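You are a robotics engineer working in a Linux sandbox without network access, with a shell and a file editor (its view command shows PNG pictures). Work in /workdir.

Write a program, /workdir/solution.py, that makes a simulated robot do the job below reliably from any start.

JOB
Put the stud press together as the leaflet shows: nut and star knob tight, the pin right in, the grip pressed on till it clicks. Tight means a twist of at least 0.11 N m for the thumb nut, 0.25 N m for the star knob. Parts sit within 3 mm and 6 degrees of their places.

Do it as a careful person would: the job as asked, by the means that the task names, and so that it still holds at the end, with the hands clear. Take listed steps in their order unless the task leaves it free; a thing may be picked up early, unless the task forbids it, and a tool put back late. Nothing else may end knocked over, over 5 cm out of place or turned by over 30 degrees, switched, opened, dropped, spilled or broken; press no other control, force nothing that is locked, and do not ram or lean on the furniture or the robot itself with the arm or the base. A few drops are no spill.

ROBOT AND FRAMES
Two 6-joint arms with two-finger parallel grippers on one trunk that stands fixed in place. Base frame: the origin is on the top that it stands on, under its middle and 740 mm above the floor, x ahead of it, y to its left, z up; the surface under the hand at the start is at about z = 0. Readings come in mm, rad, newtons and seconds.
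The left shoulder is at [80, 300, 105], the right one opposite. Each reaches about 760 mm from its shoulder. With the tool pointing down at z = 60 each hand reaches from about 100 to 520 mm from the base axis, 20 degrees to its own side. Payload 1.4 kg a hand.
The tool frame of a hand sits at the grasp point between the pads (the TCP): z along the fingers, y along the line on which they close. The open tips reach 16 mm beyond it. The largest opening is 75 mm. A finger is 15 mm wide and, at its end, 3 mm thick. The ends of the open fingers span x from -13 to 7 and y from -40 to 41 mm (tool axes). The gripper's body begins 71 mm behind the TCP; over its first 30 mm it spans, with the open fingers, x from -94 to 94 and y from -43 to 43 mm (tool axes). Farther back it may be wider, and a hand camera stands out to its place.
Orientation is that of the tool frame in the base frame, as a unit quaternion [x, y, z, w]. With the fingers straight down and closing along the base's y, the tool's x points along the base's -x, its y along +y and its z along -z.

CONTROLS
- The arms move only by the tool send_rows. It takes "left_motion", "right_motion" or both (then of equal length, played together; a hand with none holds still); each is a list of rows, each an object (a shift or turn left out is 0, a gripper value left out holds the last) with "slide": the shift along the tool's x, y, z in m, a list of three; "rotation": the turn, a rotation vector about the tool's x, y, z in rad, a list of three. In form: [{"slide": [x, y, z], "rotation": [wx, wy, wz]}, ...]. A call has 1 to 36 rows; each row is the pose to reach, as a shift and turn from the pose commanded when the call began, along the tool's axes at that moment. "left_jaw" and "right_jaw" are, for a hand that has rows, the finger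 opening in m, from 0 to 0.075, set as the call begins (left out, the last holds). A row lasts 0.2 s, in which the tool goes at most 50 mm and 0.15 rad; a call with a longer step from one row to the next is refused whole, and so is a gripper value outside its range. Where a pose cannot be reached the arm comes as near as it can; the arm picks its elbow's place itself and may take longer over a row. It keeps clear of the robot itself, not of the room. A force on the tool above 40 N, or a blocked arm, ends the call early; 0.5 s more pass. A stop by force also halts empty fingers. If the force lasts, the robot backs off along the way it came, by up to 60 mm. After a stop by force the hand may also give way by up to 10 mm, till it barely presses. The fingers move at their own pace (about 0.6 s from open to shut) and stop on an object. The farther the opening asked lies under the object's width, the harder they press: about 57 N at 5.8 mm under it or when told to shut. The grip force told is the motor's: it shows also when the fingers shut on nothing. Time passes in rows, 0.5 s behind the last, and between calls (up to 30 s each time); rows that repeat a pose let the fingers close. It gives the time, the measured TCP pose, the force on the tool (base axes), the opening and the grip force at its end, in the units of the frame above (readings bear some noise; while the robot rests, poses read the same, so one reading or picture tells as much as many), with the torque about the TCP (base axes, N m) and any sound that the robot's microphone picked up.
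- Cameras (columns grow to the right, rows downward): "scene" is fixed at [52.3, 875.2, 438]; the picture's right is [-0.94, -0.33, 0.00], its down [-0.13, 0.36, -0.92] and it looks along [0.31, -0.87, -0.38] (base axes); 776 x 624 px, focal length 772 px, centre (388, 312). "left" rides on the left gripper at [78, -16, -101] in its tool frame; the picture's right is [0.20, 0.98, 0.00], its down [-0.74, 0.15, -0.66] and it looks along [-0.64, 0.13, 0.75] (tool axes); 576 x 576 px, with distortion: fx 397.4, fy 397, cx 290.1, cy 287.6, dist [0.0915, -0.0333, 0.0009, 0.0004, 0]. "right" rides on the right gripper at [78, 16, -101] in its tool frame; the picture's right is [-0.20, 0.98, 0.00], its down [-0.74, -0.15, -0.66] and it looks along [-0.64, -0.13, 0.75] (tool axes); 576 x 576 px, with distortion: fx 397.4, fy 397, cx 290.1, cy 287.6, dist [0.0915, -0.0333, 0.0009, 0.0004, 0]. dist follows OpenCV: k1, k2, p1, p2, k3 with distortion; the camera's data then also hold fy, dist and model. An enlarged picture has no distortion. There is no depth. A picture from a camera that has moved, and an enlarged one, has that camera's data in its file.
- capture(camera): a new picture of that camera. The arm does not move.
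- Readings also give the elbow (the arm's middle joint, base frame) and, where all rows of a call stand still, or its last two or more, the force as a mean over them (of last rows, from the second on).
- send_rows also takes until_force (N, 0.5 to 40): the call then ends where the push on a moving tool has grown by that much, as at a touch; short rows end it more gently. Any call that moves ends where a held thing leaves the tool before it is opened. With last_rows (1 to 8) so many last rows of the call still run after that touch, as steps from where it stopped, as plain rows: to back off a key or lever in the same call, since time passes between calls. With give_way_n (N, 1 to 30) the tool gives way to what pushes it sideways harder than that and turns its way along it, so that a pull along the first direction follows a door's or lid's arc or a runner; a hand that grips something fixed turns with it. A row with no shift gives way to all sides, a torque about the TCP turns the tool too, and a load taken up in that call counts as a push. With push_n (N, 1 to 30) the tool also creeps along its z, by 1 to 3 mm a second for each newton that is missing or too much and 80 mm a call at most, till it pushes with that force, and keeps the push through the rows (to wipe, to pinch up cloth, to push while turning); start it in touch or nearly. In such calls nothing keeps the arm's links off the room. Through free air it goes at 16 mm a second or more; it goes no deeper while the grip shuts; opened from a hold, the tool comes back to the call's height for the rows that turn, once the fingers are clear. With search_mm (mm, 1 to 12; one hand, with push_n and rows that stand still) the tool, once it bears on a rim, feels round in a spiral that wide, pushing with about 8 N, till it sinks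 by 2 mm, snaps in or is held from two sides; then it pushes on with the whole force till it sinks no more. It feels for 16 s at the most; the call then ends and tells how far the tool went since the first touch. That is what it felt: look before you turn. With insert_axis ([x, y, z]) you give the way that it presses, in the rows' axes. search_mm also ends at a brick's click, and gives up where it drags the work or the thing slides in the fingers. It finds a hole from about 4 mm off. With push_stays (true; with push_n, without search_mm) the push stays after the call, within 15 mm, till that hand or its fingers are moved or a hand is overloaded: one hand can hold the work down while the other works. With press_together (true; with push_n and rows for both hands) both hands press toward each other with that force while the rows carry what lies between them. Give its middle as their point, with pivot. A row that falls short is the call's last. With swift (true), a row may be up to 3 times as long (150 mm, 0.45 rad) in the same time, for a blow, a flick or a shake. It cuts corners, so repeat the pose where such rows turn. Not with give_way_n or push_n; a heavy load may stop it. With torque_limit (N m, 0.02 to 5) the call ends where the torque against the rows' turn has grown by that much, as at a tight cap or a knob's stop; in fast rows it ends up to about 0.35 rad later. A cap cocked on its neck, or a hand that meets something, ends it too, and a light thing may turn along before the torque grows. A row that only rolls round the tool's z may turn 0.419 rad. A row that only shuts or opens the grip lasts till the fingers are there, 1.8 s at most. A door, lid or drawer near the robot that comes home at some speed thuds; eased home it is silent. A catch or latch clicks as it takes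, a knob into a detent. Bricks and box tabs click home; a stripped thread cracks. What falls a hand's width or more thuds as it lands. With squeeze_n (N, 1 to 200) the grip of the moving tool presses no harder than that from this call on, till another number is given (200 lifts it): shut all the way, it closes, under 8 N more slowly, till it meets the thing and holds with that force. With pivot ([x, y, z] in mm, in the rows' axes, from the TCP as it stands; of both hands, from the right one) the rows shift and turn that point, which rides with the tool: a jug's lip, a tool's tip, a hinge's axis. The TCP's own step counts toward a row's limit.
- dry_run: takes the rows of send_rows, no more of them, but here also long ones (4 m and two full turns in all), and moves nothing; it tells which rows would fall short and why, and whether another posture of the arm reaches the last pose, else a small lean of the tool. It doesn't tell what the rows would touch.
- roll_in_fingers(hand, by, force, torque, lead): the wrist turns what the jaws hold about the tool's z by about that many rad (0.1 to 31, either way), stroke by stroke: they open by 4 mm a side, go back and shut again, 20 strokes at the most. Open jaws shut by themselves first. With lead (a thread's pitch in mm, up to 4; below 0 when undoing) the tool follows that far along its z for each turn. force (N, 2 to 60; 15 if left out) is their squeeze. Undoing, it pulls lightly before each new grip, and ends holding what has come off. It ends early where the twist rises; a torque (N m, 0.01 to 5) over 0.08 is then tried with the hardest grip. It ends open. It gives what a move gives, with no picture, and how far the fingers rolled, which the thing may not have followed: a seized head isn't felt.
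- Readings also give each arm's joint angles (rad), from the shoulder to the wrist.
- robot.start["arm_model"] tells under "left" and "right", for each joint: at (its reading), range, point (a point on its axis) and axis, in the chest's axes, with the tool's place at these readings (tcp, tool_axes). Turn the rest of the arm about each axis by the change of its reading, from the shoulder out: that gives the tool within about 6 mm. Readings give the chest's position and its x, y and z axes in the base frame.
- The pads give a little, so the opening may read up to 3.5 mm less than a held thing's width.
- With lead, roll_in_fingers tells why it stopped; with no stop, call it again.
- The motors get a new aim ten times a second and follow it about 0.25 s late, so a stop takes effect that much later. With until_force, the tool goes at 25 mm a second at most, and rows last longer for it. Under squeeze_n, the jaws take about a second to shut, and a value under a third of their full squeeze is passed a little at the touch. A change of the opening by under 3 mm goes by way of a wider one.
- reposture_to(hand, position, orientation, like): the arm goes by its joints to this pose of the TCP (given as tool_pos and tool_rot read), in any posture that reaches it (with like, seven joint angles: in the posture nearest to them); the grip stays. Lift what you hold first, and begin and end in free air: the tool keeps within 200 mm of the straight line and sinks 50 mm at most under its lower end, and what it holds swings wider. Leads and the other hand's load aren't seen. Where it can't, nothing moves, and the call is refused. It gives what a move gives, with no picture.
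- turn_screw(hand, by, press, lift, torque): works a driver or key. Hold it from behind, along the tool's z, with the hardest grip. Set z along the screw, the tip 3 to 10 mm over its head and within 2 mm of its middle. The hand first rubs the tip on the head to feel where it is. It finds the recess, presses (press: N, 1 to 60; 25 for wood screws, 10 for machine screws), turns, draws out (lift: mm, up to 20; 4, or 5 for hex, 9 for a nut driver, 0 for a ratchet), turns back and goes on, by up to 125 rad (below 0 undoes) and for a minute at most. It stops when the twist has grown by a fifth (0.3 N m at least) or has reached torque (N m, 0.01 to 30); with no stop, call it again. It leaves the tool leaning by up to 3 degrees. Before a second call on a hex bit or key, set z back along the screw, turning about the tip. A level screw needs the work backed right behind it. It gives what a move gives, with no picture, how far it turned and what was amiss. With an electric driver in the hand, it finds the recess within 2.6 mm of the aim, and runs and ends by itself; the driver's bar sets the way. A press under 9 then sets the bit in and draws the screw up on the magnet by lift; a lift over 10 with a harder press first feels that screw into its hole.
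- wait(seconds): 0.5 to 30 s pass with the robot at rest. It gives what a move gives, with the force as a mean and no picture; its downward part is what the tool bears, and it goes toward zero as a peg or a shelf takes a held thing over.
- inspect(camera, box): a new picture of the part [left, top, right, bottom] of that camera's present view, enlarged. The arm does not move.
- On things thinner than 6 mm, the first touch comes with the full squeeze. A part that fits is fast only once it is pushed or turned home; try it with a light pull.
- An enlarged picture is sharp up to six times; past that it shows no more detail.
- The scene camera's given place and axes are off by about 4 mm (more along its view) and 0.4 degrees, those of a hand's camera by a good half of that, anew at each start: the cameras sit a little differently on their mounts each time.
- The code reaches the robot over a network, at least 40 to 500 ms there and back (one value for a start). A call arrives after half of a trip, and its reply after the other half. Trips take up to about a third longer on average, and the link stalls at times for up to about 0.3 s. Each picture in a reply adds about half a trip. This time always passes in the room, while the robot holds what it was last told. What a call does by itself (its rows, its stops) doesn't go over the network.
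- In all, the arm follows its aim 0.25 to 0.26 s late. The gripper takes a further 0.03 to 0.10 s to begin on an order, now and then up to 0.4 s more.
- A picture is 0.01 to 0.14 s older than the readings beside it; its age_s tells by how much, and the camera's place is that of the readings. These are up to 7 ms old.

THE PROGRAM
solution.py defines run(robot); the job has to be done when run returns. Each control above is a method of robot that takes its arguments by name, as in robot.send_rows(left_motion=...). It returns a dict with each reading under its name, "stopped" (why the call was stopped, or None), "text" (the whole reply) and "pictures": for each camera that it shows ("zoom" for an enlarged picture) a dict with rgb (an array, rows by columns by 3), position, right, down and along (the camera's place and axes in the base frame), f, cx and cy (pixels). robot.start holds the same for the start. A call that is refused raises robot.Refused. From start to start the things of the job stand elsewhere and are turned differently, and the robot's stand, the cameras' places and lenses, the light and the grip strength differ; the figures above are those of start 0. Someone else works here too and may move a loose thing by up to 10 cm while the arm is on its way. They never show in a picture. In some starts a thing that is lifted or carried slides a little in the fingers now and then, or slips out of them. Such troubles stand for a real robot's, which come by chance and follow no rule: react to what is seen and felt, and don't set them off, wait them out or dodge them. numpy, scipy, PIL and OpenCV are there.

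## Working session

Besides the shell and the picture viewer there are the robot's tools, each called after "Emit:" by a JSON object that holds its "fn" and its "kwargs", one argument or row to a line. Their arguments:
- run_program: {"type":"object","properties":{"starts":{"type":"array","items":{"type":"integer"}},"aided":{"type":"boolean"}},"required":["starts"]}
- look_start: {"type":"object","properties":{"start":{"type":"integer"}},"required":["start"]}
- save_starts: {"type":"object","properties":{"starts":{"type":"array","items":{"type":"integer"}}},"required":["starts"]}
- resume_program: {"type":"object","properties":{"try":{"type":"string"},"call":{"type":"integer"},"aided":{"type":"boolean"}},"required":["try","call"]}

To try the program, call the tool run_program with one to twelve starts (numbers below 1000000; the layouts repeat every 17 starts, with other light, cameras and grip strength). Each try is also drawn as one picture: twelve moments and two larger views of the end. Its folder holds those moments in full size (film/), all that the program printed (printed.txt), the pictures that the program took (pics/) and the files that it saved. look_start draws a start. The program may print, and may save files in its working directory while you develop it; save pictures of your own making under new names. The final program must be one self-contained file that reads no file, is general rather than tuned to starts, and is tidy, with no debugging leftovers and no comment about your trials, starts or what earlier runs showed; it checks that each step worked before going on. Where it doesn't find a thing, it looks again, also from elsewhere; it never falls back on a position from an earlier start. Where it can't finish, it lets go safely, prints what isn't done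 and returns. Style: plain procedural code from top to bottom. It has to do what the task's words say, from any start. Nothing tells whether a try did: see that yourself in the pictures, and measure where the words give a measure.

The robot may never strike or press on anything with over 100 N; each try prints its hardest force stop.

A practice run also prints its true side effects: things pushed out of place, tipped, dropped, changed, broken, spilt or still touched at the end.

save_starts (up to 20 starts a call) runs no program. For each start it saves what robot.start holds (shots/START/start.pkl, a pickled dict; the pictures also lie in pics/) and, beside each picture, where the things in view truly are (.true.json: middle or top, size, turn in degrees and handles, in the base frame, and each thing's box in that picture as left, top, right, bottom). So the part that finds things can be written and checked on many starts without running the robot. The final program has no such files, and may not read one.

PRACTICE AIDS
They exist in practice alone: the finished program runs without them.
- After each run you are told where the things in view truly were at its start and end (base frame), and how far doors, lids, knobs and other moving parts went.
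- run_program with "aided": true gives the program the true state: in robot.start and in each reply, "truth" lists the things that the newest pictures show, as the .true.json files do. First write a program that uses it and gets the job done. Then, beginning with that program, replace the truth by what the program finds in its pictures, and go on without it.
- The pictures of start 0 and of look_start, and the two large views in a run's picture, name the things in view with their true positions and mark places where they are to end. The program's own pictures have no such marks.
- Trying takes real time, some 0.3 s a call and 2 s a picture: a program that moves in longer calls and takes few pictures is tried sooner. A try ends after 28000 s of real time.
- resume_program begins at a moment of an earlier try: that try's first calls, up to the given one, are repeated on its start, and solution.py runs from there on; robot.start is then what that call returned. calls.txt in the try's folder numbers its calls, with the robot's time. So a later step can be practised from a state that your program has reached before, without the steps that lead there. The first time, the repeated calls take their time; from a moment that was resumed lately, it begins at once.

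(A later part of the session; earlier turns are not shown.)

Emit:
{"fn": "run_program", "kwargs": {
  "starts": [14,15,16,18,22,23,26,28]
}}

```text
start 14: the program ran to its end; ended at 804 s after 316 calls; force stops 0; side effects: none; picture: runs/016_start14/film.png
truly, at the start (base frame, mm): lower die middle [270.0, 163.0, 37.0], turned -84.0 degrees; edge guide middle [273.0, -175.0, 10.0], turned 2.0 degrees; press head middle [449.0, -277.0, 48.0], turned 149.0 degrees; return spring middle [455.0, -191.0, 13.0], turned -113.0 degrees; press ram middle [275.0, 118.0, 58.0], turned -84.0 degrees; press lever middle [180.0, -281.0, 16.0], turned 11.0 degrees; pivot pin middle [369.0, 46.0, 22.0], turned 149.0 degrees; thumb nut middle [116.0, 95.0, 12.0], turned -30.0 degrees; star knob middle [155.0, 38.0, 13.0], turned 149.0 degrees; lever grip middle [235.0, -260.0, 23.0], turned 11.0 degrees; letter s type middle [375.0, 433.0, 24.0], turned -90.0 degrees; type stick middle [375.0, 475.0, 9.0], turned -90.0 degrees; letter l type middle [280.0, 475.0, 24.0], turned -90.0 degrees; lever rest middle [206.0, -266.0, 9.0], turned -79.0 degrees; parts block middle [275.0, 118.0, 18.0], turned -84.0 degrees; type stick middle [280.0, 475.0, 9.0], turned -90.0 degrees
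truly, at the end (base frame, mm): lower die middle [350.0, -98.0, 25.0], turned 60.0 degrees; edge guide middle [350.0, -55.0, 34.0], turned -90.0 degrees; press head middle [449.0, -277.0, 48.0], turned 149.0 degrees; return spring middle [455.0, -191.0, 13.0], turned -113.0 degrees; press ram middle [275.0, 118.0, 58.0], turned -84.0 degrees; press lever middle [180.0, -281.0, 16.0], turned 11.0 degrees; pivot pin middle [369.0, 46.0, 22.0], turned 149.0 degrees; thumb nut middle [116.0, 95.0, 12.0], turned -30.0 degrees; star knob middle [155.0, 38.0, 13.0], turned 149.0 degrees; lever grip middle [235.0, -260.0, 23.0], turned 11.0 degrees; lever rest middle [206.0, -266.0, 9.0], turned -79.0 degrees
Trouble: the fingers missed the guide
Trouble: row 1 steps farther than a row can; nothing moved
Trouble: row 1 steps farther than a row can; nothing moved
Trouble: row 1 steps farther than a row can; nothing moved
Trouble: row 1 steps farther than a row can; nothing moved
Trouble: row 1 steps farther than a row can; nothing moved
Not done: the thumb nut tight, the head on the column, the star knob tight, the spring over the bore, the ram through the spring, the lever in its fork, the pin right in, the grip clicked on.

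start 15: the program ran to its end; ended at 2353 s after 988 calls; force stops 0; side effects: none; picture: runs/016_start15/film.png
truly, at the start (base frame, mm): lower die middle [271.0, 187.0, 37.0], turned -60.0 degrees; edge guide middle [424.0, -139.0, 10.0], turned -148.0 degrees; press head middle [201.0, -163.0, 48.0], turned 92.0 degrees; return spring middle [534.0, 136.0, 13.0], turned 109.0 degrees; press ram middle [293.0, 148.0, 58.0], turned -60.0 degrees; press lever middle [343.0, -271.0, 16.0], turned 3.0 degrees; pivot pin middle [442.0, 9.0, 22.0], turned 71.0 degrees; thumb nut middle [173.0, 58.0, 12.0], turned 19.0 degrees; star knob middle [270.0, -112.0, 13.0], turned -21.0 degrees; lever grip middle [400.0, -258.0, 23.0], turned 3.0 degrees; lever rest middle [370.0, -260.0, 9.0], turned -87.0 degrees; letter s type middle [375.0, 433.0, 24.0], turned -90.0 degrees; figure four type middle [375.0, 475.0, 24.0], turned 90.0 degrees; parts block middle [293.0, 148.0, 18.0], turned -60.0 degrees; type stick middle [375.0, 475.0, 9.0], turned -90.0 degrees; type stick middle [280.0, 475.0, 9.0], turned -90.0 degrees
truly, at the end (base frame, mm): lower die middle [350.0, -98.0, 25.0], turned -35.0 degrees; edge guide middle [350.0, -56.0, 34.0], turned -91.0 degrees; press head middle [350.0, -52.0, 153.0], turned -89.0 degrees; return spring middle [351.0, -98.0, 158.0], turned 41.0 degrees; press ram middle [351.0, -98.0, 125.0], turned -93.0 degrees; press lever middle [351.0, -136.0, 197.0], turned -89.0 degrees; pivot pin middle [345.0, -62.0, 189.0], turned 91.0 degrees; thumb nut middle [350.0, -53.0, 40.0], turned 34.0 degrees; star knob middle [351.0, -9.0, 158.0], turned 51.0 degrees; lever grip middle [351.0, -219.0,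 210.0], turned 0.0 degrees; lever rest middle [372.0, -260.0, 9.0], turned -87.0 degrees; parts block middle [293.0, 148.0, 18.0], turned -60.0 degrees; type stick middle [280.0, 475.0, 9.0], turned -90.0 degrees; letter s type middle [375.0, 433.0, 24.0], turned -90.0 degrees; letter z type middle [280.0, 517.0, 24.0], turned -90.0 degrees; figure four type middle [375.0, 475.0, 24.0], turned 90.0 degrees
The press is put together.

start 16: the program ran to its end; ended at 2243 s after 959 calls; force stops 0; side effects: none; picture: runs/016_start16/film.png
truly, at the start (base frame, mm): lower die middle [416.0, 309.0, 37.0], turned -93.0 degrees; edge guide middle [442.0, 6.0, 10.0], turned 157.0 degrees; press head middle [96.0, -90.0, 48.0], turned 65.0 degrees; return spring middle [124.0, 37.0, 13.0], turned -125.0 degrees; press ram middle [414.0, 264.0, 58.0], turned -93.0 degrees; press lever middle [376.0, -129.0, 16.0], turned -37.0 degrees; pivot pin middle [436.0, 140.0, 22.0], turned 104.0 degrees; thumb nut middle [250.0, 306.0, 12.0], turned 75.0 degrees; star knob middle [217.0, 16.0, 13.0], turned -157.0 degrees; lever grip middle [428.0, -156.0, 23.0], turned -37.0 degrees; parts block middle [414.0, 264.0, 18.0], turned -93.0 degrees; lever rest middle [404.0, -138.0, 9.0], turned -127.0 degrees; letter s type middle [375.0, 533.0, 24.0], turned -90.0 degrees; type stick middle [280.0, 575.0, 9.0], turned -90.0 degrees; figure four type middle [375.0, 575.0, 24.0], turned 90.0 degrees; press leaflet middle [591.0, -58.0, 133.0], turned -91.0 degrees
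truly, at the end (base frame, mm): lower die middle [416.0, 309.0, 37.0], turned -93.0 degrees; edge guide middle [442.0, 6.0, 10.0], turned 157.0 degrees; press head middle [96.0, -90.0, 48.0], turned 65.0 degrees; return spring middle [124.0, 37.0, 13.0], turned -125.0 degrees; press ram middle [414.0, 264.0, 58.0], turned -93.0 degrees; press lever middle [376.0, -129.0, 16.0], turned -37.0 degrees; pivot pin middle [436.0, 140.0, 22.0], turned 104.0 degrees; thumb nut middle [250.0, 306.0, 12.0], turned 75.0 degrees; star knob middle [217.0, 16.0, 13.0], turned -157.0 degrees; lever grip middle [428.0, -156.0, 23.0], turned -37.0 degrees; parts block middle [414.0, 264.0, 18.0], turned -93.0 degrees; lever rest middle [404.0, -138.0, 9.0], turned -127.0 degrees; type stick middle [280.0, 575.0, 9.0], turned -90.0 degrees; letter z type middle [280.0, 617.0, 24.0], turned -90.0 degrees; type stick middle [375.0, 575.0, 9.0], turned -90.0 degrees; letter t type middle [375.0, 617.0, 24.0], turned -90.0 degrees
Trouble: the die is nowhere to be seen
Trouble: the die is nowhere to be seen
Trouble: the die is nowhere to be seen
Trouble: the die is nowhere to be seen
Not done: the lower die in the base, the edge guide on its stud, the thumb nut tight, the head on the column, the star knob tight, the spring over the bore, the ram through the spring, the lever in its fork, the pin right in, the grip clicked on.

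start 18: the program ran to its end; ended at 286 s after 153 calls; force stops 0; side effects: none; picture: runs/016_start18/film.png
truly, at the start (base frame, mm): lower die middle [317.0, 334.0, 37.0], turned -75.0 degrees; edge guide middle [227.0, 226.0, 10.0], turned -9.0 degrees; press head middle [421.0, -53.0, 48.0], turned -105.0 degrees; return spring middle [205.0, 138.0, 13.0], turned 139.0 degrees; press ram middle [328.0, 290.0, 58.0], turned -75.0 degrees; pivot pin middle [402.0, 242.0, 22.0], turned -22.0 degrees; thumb nut middle [177.0, 306.0, 12.0], turned -177.0 degrees; star knob middle [260.0, 131.0, 13.0], turned 177.0 degrees; lever grip middle [265.0, -76.0, 23.0], turned 19.0 degrees; parts block middle [328.0, 290.0, 18.0], turned -75.0 degrees; lever rest middle [237.0, -86.0, 9.0], turned -71.0 degrees; press leaflet middle [576.0, -41.0, 133.0], turned -92.0 degrees
truly, at the end (base frame, mm): lower die middle [317.0, 334.0, 37.0], turned -75.0 degrees; edge guide middle [227.0, 226.0, 10.0], turned -9.0 degrees; press head middle [421.0, -53.0, 48.0], turned -105.0 degrees; return spring middle [205.0, 138.0, 13.0], turned 139.0 degrees; press ram middle [328.0, 290.0, 58.0], turned -75.0 degrees; press lever middle [214.0, -104.0, 16.0], turned 19.0 degrees; pivot pin middle [402.0, 242.0, 22.0], turned -22.0 degrees; thumb nut middle [177.0, 306.0, 12.0], turned -177.0 degrees; star knob middle [260.0, 131.0, 13.0], turned 177.0 degrees; lever grip middle [265.0, -76.0, 23.0], turned 19.0 degrees; lever rest middle [237.0, -86.0, 9.0], turned -71.0 degrees; parts block middle [328.0, 290.0, 18.0], turned -75.0 degrees
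Trouble: row 1 steps farther than a row can; nothing moved
Trouble: row 1 steps farther than a row can; nothing moved
Trouble: row 1 steps farther than a row can; nothing moved
Trouble: row 1 steps farther than a row can; nothing moved
Trouble: row 1 steps farther than a row can; nothing moved
Trouble: row 1 steps farther than a row can; nothing moved
Trouble: row 1 steps farther than a row can; nothing moved
Trouble: row 1 steps farther than a row can; nothing moved
Trouble: row 1 steps farther than a row can; nothing moved
Trouble: row 1 steps farther than a row can; nothing moved
Trouble: row 1 steps farther than a row can; nothing moved
Trouble: row 1 steps farther than a row can; nothing moved
Trouble: row 1 steps farther than a row can; nothing moved
Trouble: row 1 steps farther than a row can; nothing moved
Trouble: row 1 steps farther than a row can; nothing moved
Trouble: row 1 steps farther than a row can; nothing moved
Trouble: row 1 steps farther than a row can; nothing moved
Trouble: row 1 steps farther than a row can; nothing moved
Trouble: row 1 steps farther than a row can; nothing moved
Trouble: row 1 steps farther than a row can; nothing moved
Trouble: row 1 steps farther than a row can; nothing moved
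Trouble: row 1 steps farther than a row can; nothing moved
Not done: the lower die in the base, the edge guide on its stud, the thumb nut tight, the head on the column, the star knob tight, the spring over the bore, the ram through the spring, the lever in its fork, the pin right in, the grip clicked on.

start 22: the program ran to its end; ended at 2306 s after 982 calls; force stops 0; side effects: none; picture: runs/016_start22/film.png
truly, at the start (base frame, mm): lower die middle [348.0, 278.0, 37.0], turned -82.0 degrees; edge guide middle [176.0, 95.0, 10.0], turned 106.0 degrees; press head middle [236.0, -43.0, 48.0], turned -42.0 degrees; return spring middle [440.0, 168.0, 13.0], turned 163.0 degrees; press ram middle [355.0, 233.0, 58.0], turned -82.0 degrees; press lever middle [354.0, -230.0, 16.0], turned 9.0 degrees; star knob middle [268.0, 118.0, 13.0], turned -107.0 degrees; lever grip middle [409.0, -212.0, 23.0], turned 9.0 degrees; parts block middle [355.0, 233.0, 18.0], turned -82.0 degrees; lever rest middle [380.0, -216.0, 9.0], turned -81.0 degrees; press leaflet middle [624.0, 17.0, 133.0], turned -91.0 degrees
truly, at the end (base frame, mm): lower die middle [350.0, -48.0, 25.0], turned -154.0 degrees; press head middle [350.0, -2.0, 153.0], turned -90.0 degrees; press ram middle [349.0, -47.0, 125.0], turned -61.0 degrees; press lever middle [187.0, -53.0, 7.0], turned 117.0 degrees; pivot pin middle [434.0, 68.0, 22.0], turned -97.0 degrees; star knob middle [351.0, 39.0, 158.0], turned -54.0 degrees; parts block middle [355.0, 233.0, 18.0], turned -83.0 degrees
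Trouble: the ram slipped out of the fingers
Trouble: the fingers missed the ram
Trouble: row 1 steps farther than a row can; nothing moved
Trouble: row 1 steps farther than a row can; nothing moved
Trouble: row 1 steps farther than a row can; nothing moved
Trouble: row 1 steps farther than a row can; nothing moved
Not done: the lever in its fork, the pin right in, the grip clicked on.

start 23: the program ran to its end; ended at 2204 s after 835 calls; force stops 0; side effects: none; picture: runs/016_start23/film.png
truly, at the start (base frame, mm): lower die middle [365.0, 117.0, 37.0], turned -106.0 degrees; edge guide middle [347.0, -102.0, 10.0], turned -33.0 degrees; press head middle [99.0, -133.0, 48.0], turned -17.0 degrees; return spring middle [200.0, 258.0, 13.0], turned -113.0 degrees; press lever middle [262.0, -284.0, 16.0], turned 33.0 degrees; pivot pin middle [159.0, -17.0, 22.0], turned -2.0 degrees; thumb nut middle [6.0, 122.0, 12.0], turned 99.0 degrees; star knob middle [95.0, -55.0, 13.0], turned 23.0 degrees; lever grip middle [305.0, -245.0, 23.0], turned 33.0 degrees; lever rest middle [279.0, -261.0, 9.0], turned -57.0 degrees; letter s type middle [275.0, 433.0, 24.0], turned -90.0 degrees; figure four type middle [275.0, 475.0, 24.0], turned 90.0 degrees; type stick middle [275.0, 475.0, 9.0], turned -90.0 degrees; parts block middle [353.0, 74.0, 18.0], turned -106.0 degrees; press leaflet middle [523.0, -71.0, 133.0], turned -91.0 degrees; letter t type middle [275.0, 517.0, 24.0], turned -90.0 degrees
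truly, at the end (base frame, mm): lower die middle [365.0, 117.0, 37.0], turned -106.0 degrees; edge guide middle [347.0, -102.0, 10.0], turned -33.0 degrees; press head middle [99.0, -133.0, 48.0], turned -17.0 degrees; return spring middle [200.0, 258.0, 13.0], turned -113.0 degrees; press ram middle [353.0, 74.0, 58.0], turned -106.0 degrees; press lever middle [262.0, -284.0, 16.0], turned 33.0 degrees; pivot pin middle [159.0, -17.0, 22.0], turned -2.0 degrees; thumb nut middle [6.0, 122.0, 12.0], turned 99.0 degrees; star knob middle [95.0, -55.0, 13.0], turned 23.0 degrees; lever grip middle [305.0, -245.0, 23.0], turned 33.0 degrees; lever rest middle [279.0, -261.0, 9.0], turned -57.0 degrees; letter s type middle [275.0, 433.0, 24.0], turned -90.0 degrees; letter l type middle [183.0, 471.0, 24.0], turned -91.0 degrees; figure four type middle [275.0, 475.0, 24.0], turned 90.0 degrees; type stick middle [183.0, 471.0, 9.0], turned -90.0 degrees; type stick middle [275.0, 475.0, 9.0], turned -90.0 degrees
Trouble: the die is nowhere to be seen
Trouble: the die is nowhere to be seen
Trouble: the fingers missed the die
Trouble: the die is nowhere to be seen
Not done: the lower die in the base, the edge guide on its stud, the thumb nut tight, the head on the column, the star knob tight, the spring over the bore, the ram through the spring, the lever in its fork, the pin right in, the grip clicked on.

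start 26: the program ran to its end; ended at 3012 s after 1142 calls; force stops 0; side effects: none; picture: runs/016_start26/film.png
truly, at the start (base frame, mm): lower die middle [404.0, 212.0, 37.0], turned -102.0 degrees; edge guide middle [205.0, -61.0, 10.0], turned 83.0 degrees; press head middle [466.0, -262.0, 48.0], turned -114.0 degrees; return spring middle [427.0, -90.0, 13.0], turned 139.0 degrees; press ram middle [394.0, 168.0, 58.0], turned -102.0 degrees; press lever middle [200.0, -239.0, 16.0], turned -19.0 degrees; pivot pin middle [246.0, 98.0, 22.0], turned 115.0 degrees; thumb nut middle [245.0, 163.0, 12.0], turned 74.0 degrees; star knob middle [193.0, 13.0, 13.0], turned -165.0 degrees; lever grip middle [258.0, -249.0, 23.0], turned -19.0 degrees; parts block middle [394.0, 168.0, 18.0], turned -102.0 degrees; letter s type middle [375.0, 433.0, 24.0], turned -90.0 degrees; lever rest middle [229.0, -239.0, 9.0], turned -109.0 degrees; type stick middle [375.0, 475.0, 9.0], turned -90.0 degrees; type stick middle [280.0, 475.0, 9.0], turned -90.0 degrees; letter z type middle [280.0, 517.0, 24.0], turned -90.0 degrees
truly, at the end (base frame, mm): lower die middle [350.0, -98.0, 25.0], turned -10.0 degrees; edge guide middle [349.0, -55.0, 34.0], turned -91.0 degrees; press head middle [351.0, -52.0, 153.0], turned -89.0 degrees; return spring middle [353.0, -97.0, 158.0], turned 150.0 degrees; press ram middle [353.0, -98.0, 125.0], turned -87.0 degrees; press lever middle [357.0, -136.0, 197.0], turned -88.0 degrees; pivot pin middle [346.0, -62.0, 189.0], turned 91.0 degrees; thumb nut middle [350.0, -53.0, 40.0], turned 36.0 degrees; star knob middle [351.0, -11.0, 158.0], turned -47.0 degrees; lever grip middle [363.0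, -218.0, 210.0], turned -3.0 degrees; lever rest middle [230.0, -239.0, 9.0], turned -110.0 degrees; type stick middle [280.0, 475.0, 9.0], turned -90.0 degrees; parts block middle [394.0, 168.0, 18.0], turned -102.0 degrees; letter z type middle [280.0, 517.0, 24.0], turned -90.0 degrees; type stick middle [375.0, 475.0, 9.0], turned -90.0 degrees
Trouble: something is in the right hand's way
Trouble: the grip would not go right in
The press is put together.

start 28: the program ran to its end; ended at 789 s after 414 calls; force stops 0; side effects: none; picture: runs/016_start28/film.png
truly, at the start (base frame, mm): lower die middle [366.0, 229.0, 37.0], turned -83.0 degrees; edge guide middle [444.0, -77.0, 10.0], turned -88.0 degrees; press head middle [433.0, -272.0, 48.0], turned 130.0 degrees; return spring middle [108.0, 101.0, 13.0], turned -20.0 degrees; press ram middle [371.0, 185.0, 58.0], turned -83.0 degrees; press lever middle [168.0, -151.0, 16.0], turned -13.0 degrees; pivot pin middle [403.0, 71.0, 22.0], turned 44.0 degrees; thumb nut middle [317.0, 78.0, 12.0], turned 84.0 degrees; star knob middle [215.0, 33.0, 13.0], turned -146.0 degrees; lever grip middle [226.0, -156.0, 23.0], turned -13.0 degrees; parts block middle [371.0, 185.0, 18.0], turned -83.0 degrees; letter s type middle [375.0, 433.0, 24.0], turned -90.0 degrees; figure four type middle [375.0, 475.0, 24.0], turned 90.0 degrees; type stick middle [375.0, 475.0, 9.0], turned -90.0 degrees; letter l type middle [280.0, 475.0, 24.0], turned -90.0 degrees; type stick middle [280.0, 475.0, 9.0], turned -90.0 degrees
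truly, at the end (base frame, mm): lower die middle [350.0, -98.0, 25.0], turned -22.0 degrees; edge guide middle [350.0, -55.0, 34.0], turned -91.0 degrees; press head middle [433.0, -272.0, 48.0], turned 130.0 degrees; return spring middle [108.0, 101.0, 13.0], turned -20.0 degrees; press ram middle [371.0, 185.0, 58.0], turned -83.0 degrees; press lever middle [168.0, -151.0, 16.0], turned -13.0 degrees; pivot pin middle [403.0, 71.0, 22.0], turned 44.0 degrees; thumb nut middle [325.0, 168.0, 10.0], turned 58.0 degrees; star knob middle [215.0, 33.0, 13.0], turned -146.0 degrees; lever grip middle [226.0, -156.0, 23.0], turned -13.0 degrees; letter l type middle [280.0, 475.0, 24.0], turned -90.0 degrees; parts block middle [371.0, 185.0, 18.0], turned -83.0 degrees; type stick middle [280.0, 475.0, 9.0], turned -90.0 degrees; letter s type middle [375.0, 433.0, 24.0], turned -90.0 degrees; letter z type middle [280.0, 517.0, 24.0], turned -90.0 degrees; figure four type middle [375.0, 475.0, 24.0], turned 90.0 degrees
Trouble: the nut is no longer where it was
Trouble: row 1 steps farther than a row can; nothing moved
Trouble: row 1 steps farther than a row can; nothing moved
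Trouble: row 1 steps farther than a row can; nothing moved
Not done: the thumb nut tight, the head on the column, the star knob tight, the spring over the bore, the ram through the spring, the lever in its fork, the pin right in, the grip clicked on.
```

```bash
cd /workdir/runs; for s in 14 18 22 28; do echo == $s; grep -v 'settle\|pic \|anchor' 016_start$s/log.txt | grep -m1 -B4 'row 1' | cut -c1-150; grep -n -i -m3 -B1 'refus' 016_start$s/calls.txt; done; tail -5 016_start18/calls.txt; grep '^#' 016_start18/replies.txt | tail -12
```

```text
== 14
right_elbow: [-88.9, -301.0, 307.8]
left joints allow a turn about the tool's z of: [0.873, 0.0]
chest position: [-0.0, -0.1, 105.1]
chest axes: [[1.0, 0.0, 0.0], [0.0, 1.0, 0.0], [0.0, 0.0, 1.0]]
[763] TROUBLE row 1 steps farther than a row can; nothing moved
== 18
right_elbow: [-91.0, -300.3, 306.2]
left joints allow a turn about the tool's z of: [0.0, 0.0]
chest position: [-0.1, 0.0, 104.8]
chest axes: [[1.0, 0.0, 0.0], [0.0, 1.0, 0.0], [0.0, 0.0, 1.0]]
[364] TROUBLE row 1 steps farther than a row can; nothing moved
== 22
[1082]    turn 15 0.92 twist -0.00 [0.01 0.16 1.09] 35.80 28.10 [ 0.23  0.27 -0.64  0.72  0.17  0.93]
[1089]    turn 16 0.51 twist 0.06 [-2.75  1.62  0.12] 36.50 22.70 [ 0.08  0.29 -0.36 -0.16  0.32  0.57]
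[1095]    turn 17 0.11 twist 0.06 [-2.36  1.31 -0.11] 37.10 23.30 [ 0.02  0.43 -0.59  0.37 -0.16  1.03]
[1099]   seated knob match 0.68 [0.22 0.39 0.45] [-0.04  0.39  0.22  0.22  0.19 86.82]
[1103] STOP left stopped in row 14 (left hand): the torque grew by the amount asked; the commanded pose is now the measured one [-0.1 -0.9  1.4] 
== 28
[602] STOP right None [-0.3 -0.1  1.3] houlder); short by 5.0 mm and 0.017 rad)
right joints allow a turn about the tool's z of: [3.84, 0.0]
chest position: [-0.2, 0.0, 104.9]
chest axes: [[1.0, 0.0, 0.0], [0.0, 1.0, 0.0], [0.0, 0.0, 1.0]]
[602] TROUBLE row 1 steps farther than a row can; nothing moved
127 282.1 s wait
128 283.0 s send_rows
129 284.1 s send_rows
130 285.2 s send_rows
131 286.2 s send_rows
# 134 send_rows {'left_motion': 36} 
# 136 wait {'seconds': 0.5} 
# 137 send_rows {'left_motion': 36} 
# 139 wait {'seconds': 0.5} 
# 140 send_rows {'left_motion': 36} 
# 142 wait {'seconds': 0.5} 
# 143 send_rows {'left_motion': 36} 
# 145 wait {'seconds': 0.5} 
# 146 send_rows {'left_motion': 36} 
# 148 send_rows {'left_motion': 36} 
# 150 send_rows {'left_motion': 36} 
# 152 send_rows {'left_motion': 36} 
```

```bash
cd /workdir/runs && for s in 16 23; do echo == $s; grep -v 'settle\|pic \|anchor' 016_start$s/log.txt | head -32 | tr -s ' ' | cut -c1-150; done
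```

```text
== 16
[13] SNAP before base call 5 t 15.80 cpu 4.91
[116] calib 4359 0.31 0.96 0.41 1.25 12
[134] calib 4769 0.20 0.98 0.53 1.34 12
[155] calib 5837 0.21 0.99 0.65 1.45 12
[211] hunt base (0.74, 347, 61, 27, 1.0) (0.4, 345, 56, 27, 1.0) (0.38, 346, 42, 27, 1.0)
[240] hunt head (0.85, 92, -91, 25, 1.0) (0.46, 87, -87, 21, -0.0) (0.46, 87, -87, 21, -0.0)
[242] hunt block (0.93, 409, 262, 17, 1.0)
[246] hunt rest (0.67, 399, -138, 6, 1.0) (0.47, 399, -140, 5, 1.0) (0.46, 395, -135, 6, 1.0)
[247] hunt lever (0.81, 373, -125, 15, -0.0)
[249] hunt grip (0.99, 424, -156, 22, -0.0) (0.98, 424, -157, 22, 0.0)
[250] hunt ram (0.76, 410, 262, 66, 1.0)
[281] hunt knob (0.72, 214, 15, 14, 1.0) (0.53, 215, 15, 15, 0.0) (0.52, 215, 16, 15, -0.0)
[315] hunt guide (0.79, 430, 9, 6, 1.0)
[325] hunt spring (0.65, 120, 36, 12, 1.0) (0.65, 120, 36, 12, 1.0) (0.65, 120, 36, 12, -1.0)
[330] hunt nut (0.72, 246, 305, 14, 1.0) (0.55, 246, 309, 11, 0.3) (0.5, 249, 307, 10, 0.3)
[342] hunt die (0.64, 412, 307, 39, 1.0) (0.52, 431, 141, 35, -0.0) (0.48, 370, 542, 11, 0.5)
[343] hunt pin (0.73, 410, 308, 34, 1.0) (0.24, 408, 218, 34, 1.0)
[353] hunt die (0.51, 247, 305, 28, -1.0) (0.5, 434, 141, 35, -0.0) (0.48, 370, 542, 11, 0.5)
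[386] close base 4 match 0.57 [ 0.4 -0.51 0.05 -0.02 -0.04 0.07] [346.85 88.43 0.5 ]
[387] SNAP before die call 91 t 233.40 cpu 84.72
[397] close die 2 match 0.21 [ 0.14 -0.48 0.24 -0. -0. 1.1 ] [249.63 303.95 42.51]
[517] hunt die (0.5, 431, 135, 35, -0.0) (0.49, 429, 139, 34, -1.0) (0.49, 432, 140, 34, -0.0)
[521] hunt die (0.5, 433, 137, 33, -0.0) (0.49, 432, 140, 34, -0.0) (0.48, 431, 136, 36, -0.0)
[540] close die 2 match 0.27 [ 0.43 0.74 -0. -0. -0. 2.31] [441.74 126.88 33.58]
[651] hunt die (0.51, 433, 137, 33, -0.0) (0.5, 431, 135, 35, -0.0) (0.5, 434, 141, 35, -0.0)
[656] hunt die (0.5, 431, 135, 35, -0.0) (0.5, 431, 140, 34, -0.0) (0.48, 432, 136, 35, -0.0)
[671] close die 2 match 0.28 [ 0.06 0.36 0.35 0. -0. -3.06] [418.2 131.42 35.5 ]
[671] TROUBLE the die is nowhere to be seen
[672] SNAP before die call 256 t 627.80 cpu 147.35
[767] hunt die (0.52, 431, 140, 34, -0.0) (0.51, 432, 137, 35, -0.0) (0.48, 430, 139, 34, -1.0)
[771] hunt die (0.52, 431, 140, 34, -0.0) (0.5, 430, 136, 36, 0.0) (0.48, 429, 139, 34, -1.0)
[784] close die 2 match 0.31 [ 1.36 0.58 -0.01 0. 0. -2.64] [427.9 154.05 34.09]
== 23
[16] SNAP before base call 5 t 17.20 cpu 5.77
[124] calib 3584 0.36 0.92 0.42 1.92 15
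[141] calib 3813 0.17 0.98 0.55 1.96 15
[161] calib 5266 0.14 0.98 0.67 1.96 15
[219] hunt base (0.77, 243, -41, 27, 1.0) (0.39, 239, -61, 27, 1.0)
[246] hunt head (0.87, 90, -136, 25, 1.0) (0.58, 85, -134, 25, 1.0) (0.53, 89, -143, 19, -0.0)
[248] hunt block (0.91, 345, 68, 17, 1.0)
[252] hunt rest (0.65, 269, -265, 5, 1.0) (0.44, 272, -265, 6, 1.0) (0.39, 280, -258, 5, 1.0)
[253] hunt lever (0.92, 248, -285, 15, 0.0)
[256] hunt grip (0.97, 295, -248, 22, -0.0) (0.96, 295, -248, 21, 0.0)
[257] hunt ram (0.76, 346, 68, 66, 1.0)
[300] hunt knob (0.53, 86, -58, 17, -0.0) (0.52, 84, -58, 14, 0.1) (0.49, 84, -58, 15, 0.2)
[340] hunt guide (0.76, 346, -112, 6, 1.0)
[345] hunt spring (0.62, 194, 254, 12, 1.0) (0.61, 194, 254, 12, -1.0) (0.61, 194, 254, 12, 1.0)
[346] hunt nut (0.77, -1, 119, 15, 1.0)
[356] hunt die (0.65, 358, 112, 40, 1.0) (0.57, 175, 477, 16, 0.6) (0.56, 175, 477, 16, 0.5)
[357] hunt pin (0.67, 356, 113, 34, 1.0) (0.26, 332, 25, 34, 1.0)
[373] hunt knob (0.53, 86, -58, 17, -0.0) (0.52, 84, -59, 14, 0.1) (0.49, 84, -58, 15, 0.2)
[376] hunt spring (0.62, 194, 254, 12, -1.0) (0.62, 194, 254, 12, -1.0) (0.62, 194, 254, 12, 1.0)
[383] hunt die (0.57, 175, 477, 16, 0.5) (0.57, 175, 476, 16, 0.5) (0.52, 176, 483, 11, 0.5)
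[411] close base 4 match 0.48 [-0.2 -0.05 0.54 -0.06 0.12 0.02] [242.52 -14.23 1.02]
[413] SNAP before die call 89 t 245.50 cpu 103.69
[422] close die 2 match 0.32 [ 1.23 -1.28 0.78 -0. -0. -4.3 ] [175.87 488.13 10.11]
[553] hunt die (0.61, 175, 520, 18, 0.4) (0.59, 175, 523, 14, 1.0) (0.58, 175, 477, 16, 0.5)
[559] hunt die (0.59, 175, 523, 14, 1.0) (0.58, 175, 519, 18, 0.4) (0.58, 175, 491, 10, -0.0)
[579] close die 2 match 0.30 [-0.87 -0.18 -0.34 -0. -0. -1.78] [174.44 522.95 -0.06]
[697] hunt die (0.57, 175, 530, 11, 0.5) (0.56, 175, 479, 14, 0.6) (0.55, 0, 118, 30, -1.0)
[701] hunt die (0.58, 175, 477, 16, 0.5) (0.57, 175, 530, 11, 0.5) (0.56, 175, 479, 15, 0.6)
[720] close die 2 match 0.27 [-2.14 -0.15 -0.14 0. 0. 5.34] [172.08 489.73 8.81]
[720] TROUBLE the die is nowhere to be seen
[721] SNAP before die call 255 t 684.00 cpu 171.26
[820] hunt die (0.53, 176, 491, 10, 0.0) (0.5, 150, -19, 34, -0.0) (0.5, 174, 484, 12, 0.5)
```

```bash
cd /workdir && wc -l src/* && ls w runs | head -120
```

```text
    88 src/01_geometry.py
   135 src/02_arm.py
   124 src/03_motion.py
   199 src/04_pictures.py
   124 src/05_shapes.py
   153 src/06_parts.py
   144 src/07_fitting.py
   143 src/08_travel.py
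   229 src/09_finding.py
   159 src/10_looking.py
   198 src/11_planning.py
   155 src/12_handling.py
   393 src/13_assembling.py
    87 src/14_job.py
  2331 total
runs:
002_start3
003_start1
004_start11
004_start5
004_start9
005_start11
006_start0
006_start10
006_start12
006_start2
006_start3
006_start4
006_start6
006_start7
006_start8
007_start0
007_start7
008_start0
009_start0
009_start13
009_start7
009_start8
010_start0
010_start7
011_start0
011_start7
012_start0
013_start0
014_start0
015_start0
016_start14
016_start15
016_start16
016_start18
016_start22
016_start23
016_start26
016_start28

w:
GT.pkl
L
P11.pkl
SH.pkl
TH.pkl
__pycache__
a1.py
a2.py
a3.py
a4.py
a5.py
a6.py
a7.py
ba.py
ba11.pkl
big.png
c1.py
c2.py
c3.py
c4.py
cell0.pkl
cell10.pkl
cell12.pkl
cell13.pkl
cell2.pkl
cell3.pkl
cell4.pkl
cell6.pkl
cell7.pkl
cell8.pkl
close11.pkl
d_base.png
d_die.png
d_grip.png
d_guide.png
d_head.png
d_knob.png
d_lever.png
d_nut.png
d_pin.png
d_ram.png
d_spring.png
devlog.py
dims.py
e1.py
e2.py
e3.py
ed.py
exp1.py
exp_close.py
exp_survey.py
f1.py
g1.py
g2.py
g3.py
id.py
id2.py
kin.py
leaf.png
leaflet_keep.png
lib.py
m.png
m2.png
mk.py
mk1.log
mk2.log
mock.py
mont.py
o1.txt
o2.txt
off.py
p1.py
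p2.py
plan.py
q1.py
q2.py
q3.py
q4.py
q5.py
```

```bash
cd /workdir && cat src/01* src/02*
```

```text
"""Puts the stud press together.

The arms first calibrate themselves against the bench's pattern. Every part is then found by fitting its
shape to the hand cameras' pictures, picked up, measured again in the fingers, fitted and checked.
Lengths are in mm, angles in rad, poses are 4 x 4 matrices.
"""
from types import SimpleNamespace as Record

import cv2
import numpy as np
from scipy import ndimage
from scipy.linalg import block_diag
from scipy.spatial import ConvexHull, cKDTree
from scipy.spatial.distance import cdist
from scipy.spatial.transform import Rotation

HANDS = ("left", "right")
OTHER = {"left": "right", "right": "left"}
SIDE = {"left": 1.0, "right": -1.0}
X, Y, Z = np.eye(3)
DEG = np.pi / 180
RANDOM = np.random.default_rng(0)


class Trouble(Exception):
    """Something did not go as planned; the step is then begun anew."""


# ---------------------------------------------------------------- geometry

def norm(v):
    return np.sqrt(np.sum(np.square(v), axis=-1))


def unit(v):
    return np.asarray(v, float) / np.maximum(norm(v), 1e-12)[..., None]


def rot(vector):
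    """Rotation matrices from rotation vectors."""
    return Rotation.from_rotvec(np.reshape(vector, (-1, 3))).as_matrix().reshape(*np.shape(vector), 3)


def rotvec(matrix):
    return Rotation.from_matrix(matrix[..., :3, :3]).as_rotvec()


def pose(place=(0, 0, 0), axes=np.eye(3)):
    place, axes = np.asarray(place, float), np.asarray(axes, float)
    result = np.zeros(np.broadcast_shapes(place.shape[:-1], axes.shape[:-2]) + (4, 4))
    result[..., :3, :3], result[..., :3, 3], result[..., 3, 3] = axes, place, 1
    return result


def turn(axis, angle):
    """Poses that turn about an axis through the origin."""
    return pose(axes=rot(np.multiply.outer(angle, axis)))


def inverse(frame):
    axes = np.swapaxes(frame[..., :3, :3], -1, -2)
    return pose(-(axes @ frame[..., :3, 3:])[..., 0], axes)


def apply(frame, points):
    """Points of a frame (or of many frames) in its parent's axes."""
    points = np.asarray(points, float)
    if points.ndim == 1:
        return frame[..., :3, :3] @ points + frame[..., :3, 3]
    return points @ np.swapaxes(frame[..., :3, :3], -1, -2) + frame[..., None, :3, 3]


def shifted(frame, shift):
    return pose(shift) @ frame


def nudged(frame, step):
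    """The frame shifted by step[:3] and turned about its own origin by step[3:], in its parent's axes."""
    return pose(frame[..., :3, 3] + step[..., :3], rot(step[..., 3:]) @ frame[..., :3, :3])


def difference(goal, frame):
    """The step that nudges the frame to the goal."""
    return np.concatenate([(goal - frame)[..., :3, 3], rotvec(goal @ inverse(frame))], axis=-1)


def angle_between(a, b):
    return np.arccos(np.clip(np.sum(unit(a) * unit(b), axis=-1), -1, 1))
# ---------------------------------------------------------------- the arms' geometry

SHOULDER_OUT, SHOULDER_UP, UPPER_ARM, FOREARM, WRIST_LINK = 20.0, 105.0, 264.0, 252.3, 74.1
WRIST_TO_TCP = np.array([44.05, 0.0, 166.2])
JOINT_LOW = np.array([-2.4, -1.536, 0.12, -1.295, -1.45, -2.059])
JOINT_HIGH = np.array([2.4, 2.059, 2.814, 1.776, 1.45, 2.059])
PARK = np.array([0, -0.7, 1.66, 1.54, 0, 0])
PLAY = np.array([0.11, 0.06, 0.1, 0.11, 0.09, 0.0]) * DEG
STIFFNESS = np.array([75, 75, 75, 9.7, 10, 9.7])

# An arm's errors: shift and turn of its foot, joint offsets, shift and turn of its camera, sag per N m.
FOOT, OFFSETS, MOUNT, SAG = slice(0, 6), slice(6, 12), slice(12, 18), slice(18, 22)
ERROR_USUAL = np.r_[0, 0, 0, 0, -1.0, np.zeros(13), 0.05, 0.07, 0.23, 0.87] * DEG
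ERROR_SPREAD = np.r_[10, 10, 3, np.array([0.3, 0.5, 0.5, 0.3, 1, 1, 3, 3, 3]) * DEG,
                     1.5, 1.5, 2.0, np.array([0.2, 0.2, 0.2, 0.015, 0.02, 0.05, 0.1]) * DEG]


def chain(joints):
    """Tool pose and the points shoulder, elbow, wrist, wrist centre, in the frame of the arm's foot."""
    joints = np.asarray(joints, float)
    pitch = np.cumsum(joints[..., 1:4], axis=-1)
    links = np.array([UPPER_ARM, FOREARM, WRIST_LINK])
    zero = np.zeros(joints.shape[:-1] + (1,))
    out = SHOULDER_OUT + np.concatenate([zero, np.cumsum(links * np.sin(pitch), axis=-1)], axis=-1)
    up = SHOULDER_UP + np.concatenate([zero, np.cumsum(links * np.cos(pitch), axis=-1)], axis=-1)
    points = np.stack([out * np.cos(joints[..., :1]), out * np.sin(joints[..., :1]), up], axis=-1)
    axes = (rot(joints[..., :1] * Z) @ rot(pitch[..., 2:] * Y)
            @ rot(joints[..., 4:5] * X) @ rot(joints[..., 5:] * Z))
    return pose(points[..., 3, :] + axes @ WRIST_TO_TCP, axes), points


def wrapped(angle):
    return (angle + np.pi) % (2 * np.pi) - np.pi


def unchain(tool):
    """Joint angles for tool poses in the frame of the arm's foot; out of reach, the elbow comes out straight."""
    axes = tool[..., :3, :3]
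    centre = tool[..., :3, 3] - axes @ WRIST_TO_TCP
    turret = np.arctan2(centre[..., 1], centre[..., 0])
    local = rot(-turret[..., None] * Z) @ axes
    pitch = np.arctan2(local[..., 0, 2], local[..., 2, 2])
    sway = -np.arcsin(np.clip(local[..., 1, 2], -1, 1))
    roll = np.arctan2(local[..., 1, 0], local[..., 1, 1])
    out = np.hypot(centre[..., 0], centre[..., 1]) - SHOULDER_OUT - WRIST_LINK * np.sin(pitch)
    up = centre[..., 2] - SHOULDER_UP - WRIST_LINK * np.cos(pitch)
    elbow = np.arccos(np.clip((out ** 2 + up ** 2 - UPPER_ARM ** 2 - FOREARM ** 2) / (2 * UPPER_ARM * FOREARM), -1, 1))
    shoulder = np.arctan2(out, up) - np.arctan2(FOREARM * np.sin(elbow), UPPER_ARM + FOREARM * np.cos(elbow))
    return np.stack([turret, shoulder, elbow, wrapped(pitch - shoulder - elbow), sway, roll], axis=-1)


def joint_errors(errors, joints):
    """How far the joints truly stand from their readings: their offsets, and play and sag under the arm's weight."""
    upright = np.array(joints, float)
    upright[..., 0] = 0
    tool, points = chain(upright)
    hand = apply(tool, [-44.0, 0.0, -100.0])
    shoulder, elbow, wrist, centre = np.moveaxis(points[..., 0], -1, 0)
    at_wrist = 0.8 * (centre - wrist) + 0.7 * (hand[..., 0] - wrist)
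    at_elbow = at_wrist + 2.0 * (wrist - elbow)
    at_shoulder = at_elbow + 3.2 * (elbow - shoulder)
    sideways = -0.7 * hand[..., 1] * np.cos(upright[..., 1:4].sum(axis=-1))
    result = np.zeros_like(upright) + errors[OFFSETS]
    load = 9.8e-3 * np.stack([at_shoulder, at_elbow, at_wrist, sideways], axis=-1)
    result[..., 1:5] += errors[SAG] * load + PLAY[1:5] * np.tanh(load / [0.6, 0.3, 0.05, 0.05])
    return result


def true_chain(arm, joints, errors=None):
    """Where the tool and the arm's joints truly are at these joint readings."""
    errors = arm.errors if errors is None else errors
    foot = nudged(arm.foot, errors[FOOT])
    tool, points = chain(joints + joint_errors(errors, joints))
    return foot @ tool, apply(foot, points)


def joints_for(arm, tool):
    """The joint readings at which the tool truly has these poses."""
    joints = unchain(inverse(nudged(arm.foot, arm.errors[FOOT])) @ tool)
    return joints - joint_errors(arm.errors, joints - joint_errors(arm.errors, joints))


def joint_room(joints):
    """How far the joint nearest to one of its ends is from it."""
    return np.minimum(joints - JOINT_LOW, JOINT_HIGH - joints).min(axis=-1)


def yielding(joints, point, force):
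    """How far the soft joints trail their command while the hand exerts a force at a point of the tool's frame."""
    places = apply(chain(joints[..., None, :] + 1e-3 * np.eye(7, 6, -1))[0], point)
    return (places[..., 1:, :] - places[..., :1, :]) @ force / STIFFNESS


def camera_pose(arm, joints, errors=None):
    errors = arm.errors if errors is None else errors
    return true_chain(arm, joints, errors)[0] @ nudged(arm.mount, errors[MOUNT])


def told_tool(reply, hand):
    return pose(reply[hand + "_tool_pos"], Rotation.from_quat(reply[hand + "_tool_rot"]).as_matrix())


def told_camera(picture):
    axes = np.array([picture["right"], picture["down"], picture["along"]]).T
    return pose(picture["position"], Rotation.from_matrix(axes).as_matrix())


def new_arm(start, hand):
    """An arm: aim is the pose that it was last told, meant the joint readings that this was to bring about."""
    foot = pose(np.r_[start["arm_model"][hand]["point"][0][:2], 0])
    joints = unchain(inverse(foot) @ told_tool(start, hand))
    mount = inverse(told_tool(start, hand)) @ told_camera(start["pictures"][hand])
    return Record(name=hand, foot=foot, mount=mount, errors=ERROR_USUAL.copy(), joints=joints, motors=joints,
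                  aim=told_tool(start, hand), meant=joints, trim=np.zeros(6), bias=np.zeros(6), run_up=None,
                  tool=None, force=np.zeros(3), torque=np.zeros(3), gap=75.0,
                  holds=None, grasp=None, width=0.0, stays=False, booked=[], reserved=[], came=[PARK])


def note_joints(arm, joints):
    arm.joints, arm.tool = joints, true_chain(arm, joints)[0]
    if arm.holds:
        arm.holds.pose = arm.tool @ arm.grasp


def take_readings(cell, reply):
    """Notes what a reply tells of both arms. The turret trails its motor by its play."""
    for arm in cell.arms.values():
        arm.motors = unchain(inverse(arm.foot) @ told_tool(reply, arm.name))
        turret, *rest = arm.motors + arm.bias
        note_joints(arm, np.r_[np.clip(arm.joints[0], turret - PLAY[0], turret + PLAY[0]), rest])
        arm.force = np.array(reply.get(arm.name + "_mean force", reply[arm.name + "_ft_force"]))
        arm.torque = np.array(reply[arm.name + "_torque"])
        arm.gap = reply[arm.name + "_finger_gap"]
        arm.squeeze = reply[arm.name + "_grip_force"]  #DEV
    return reply
```

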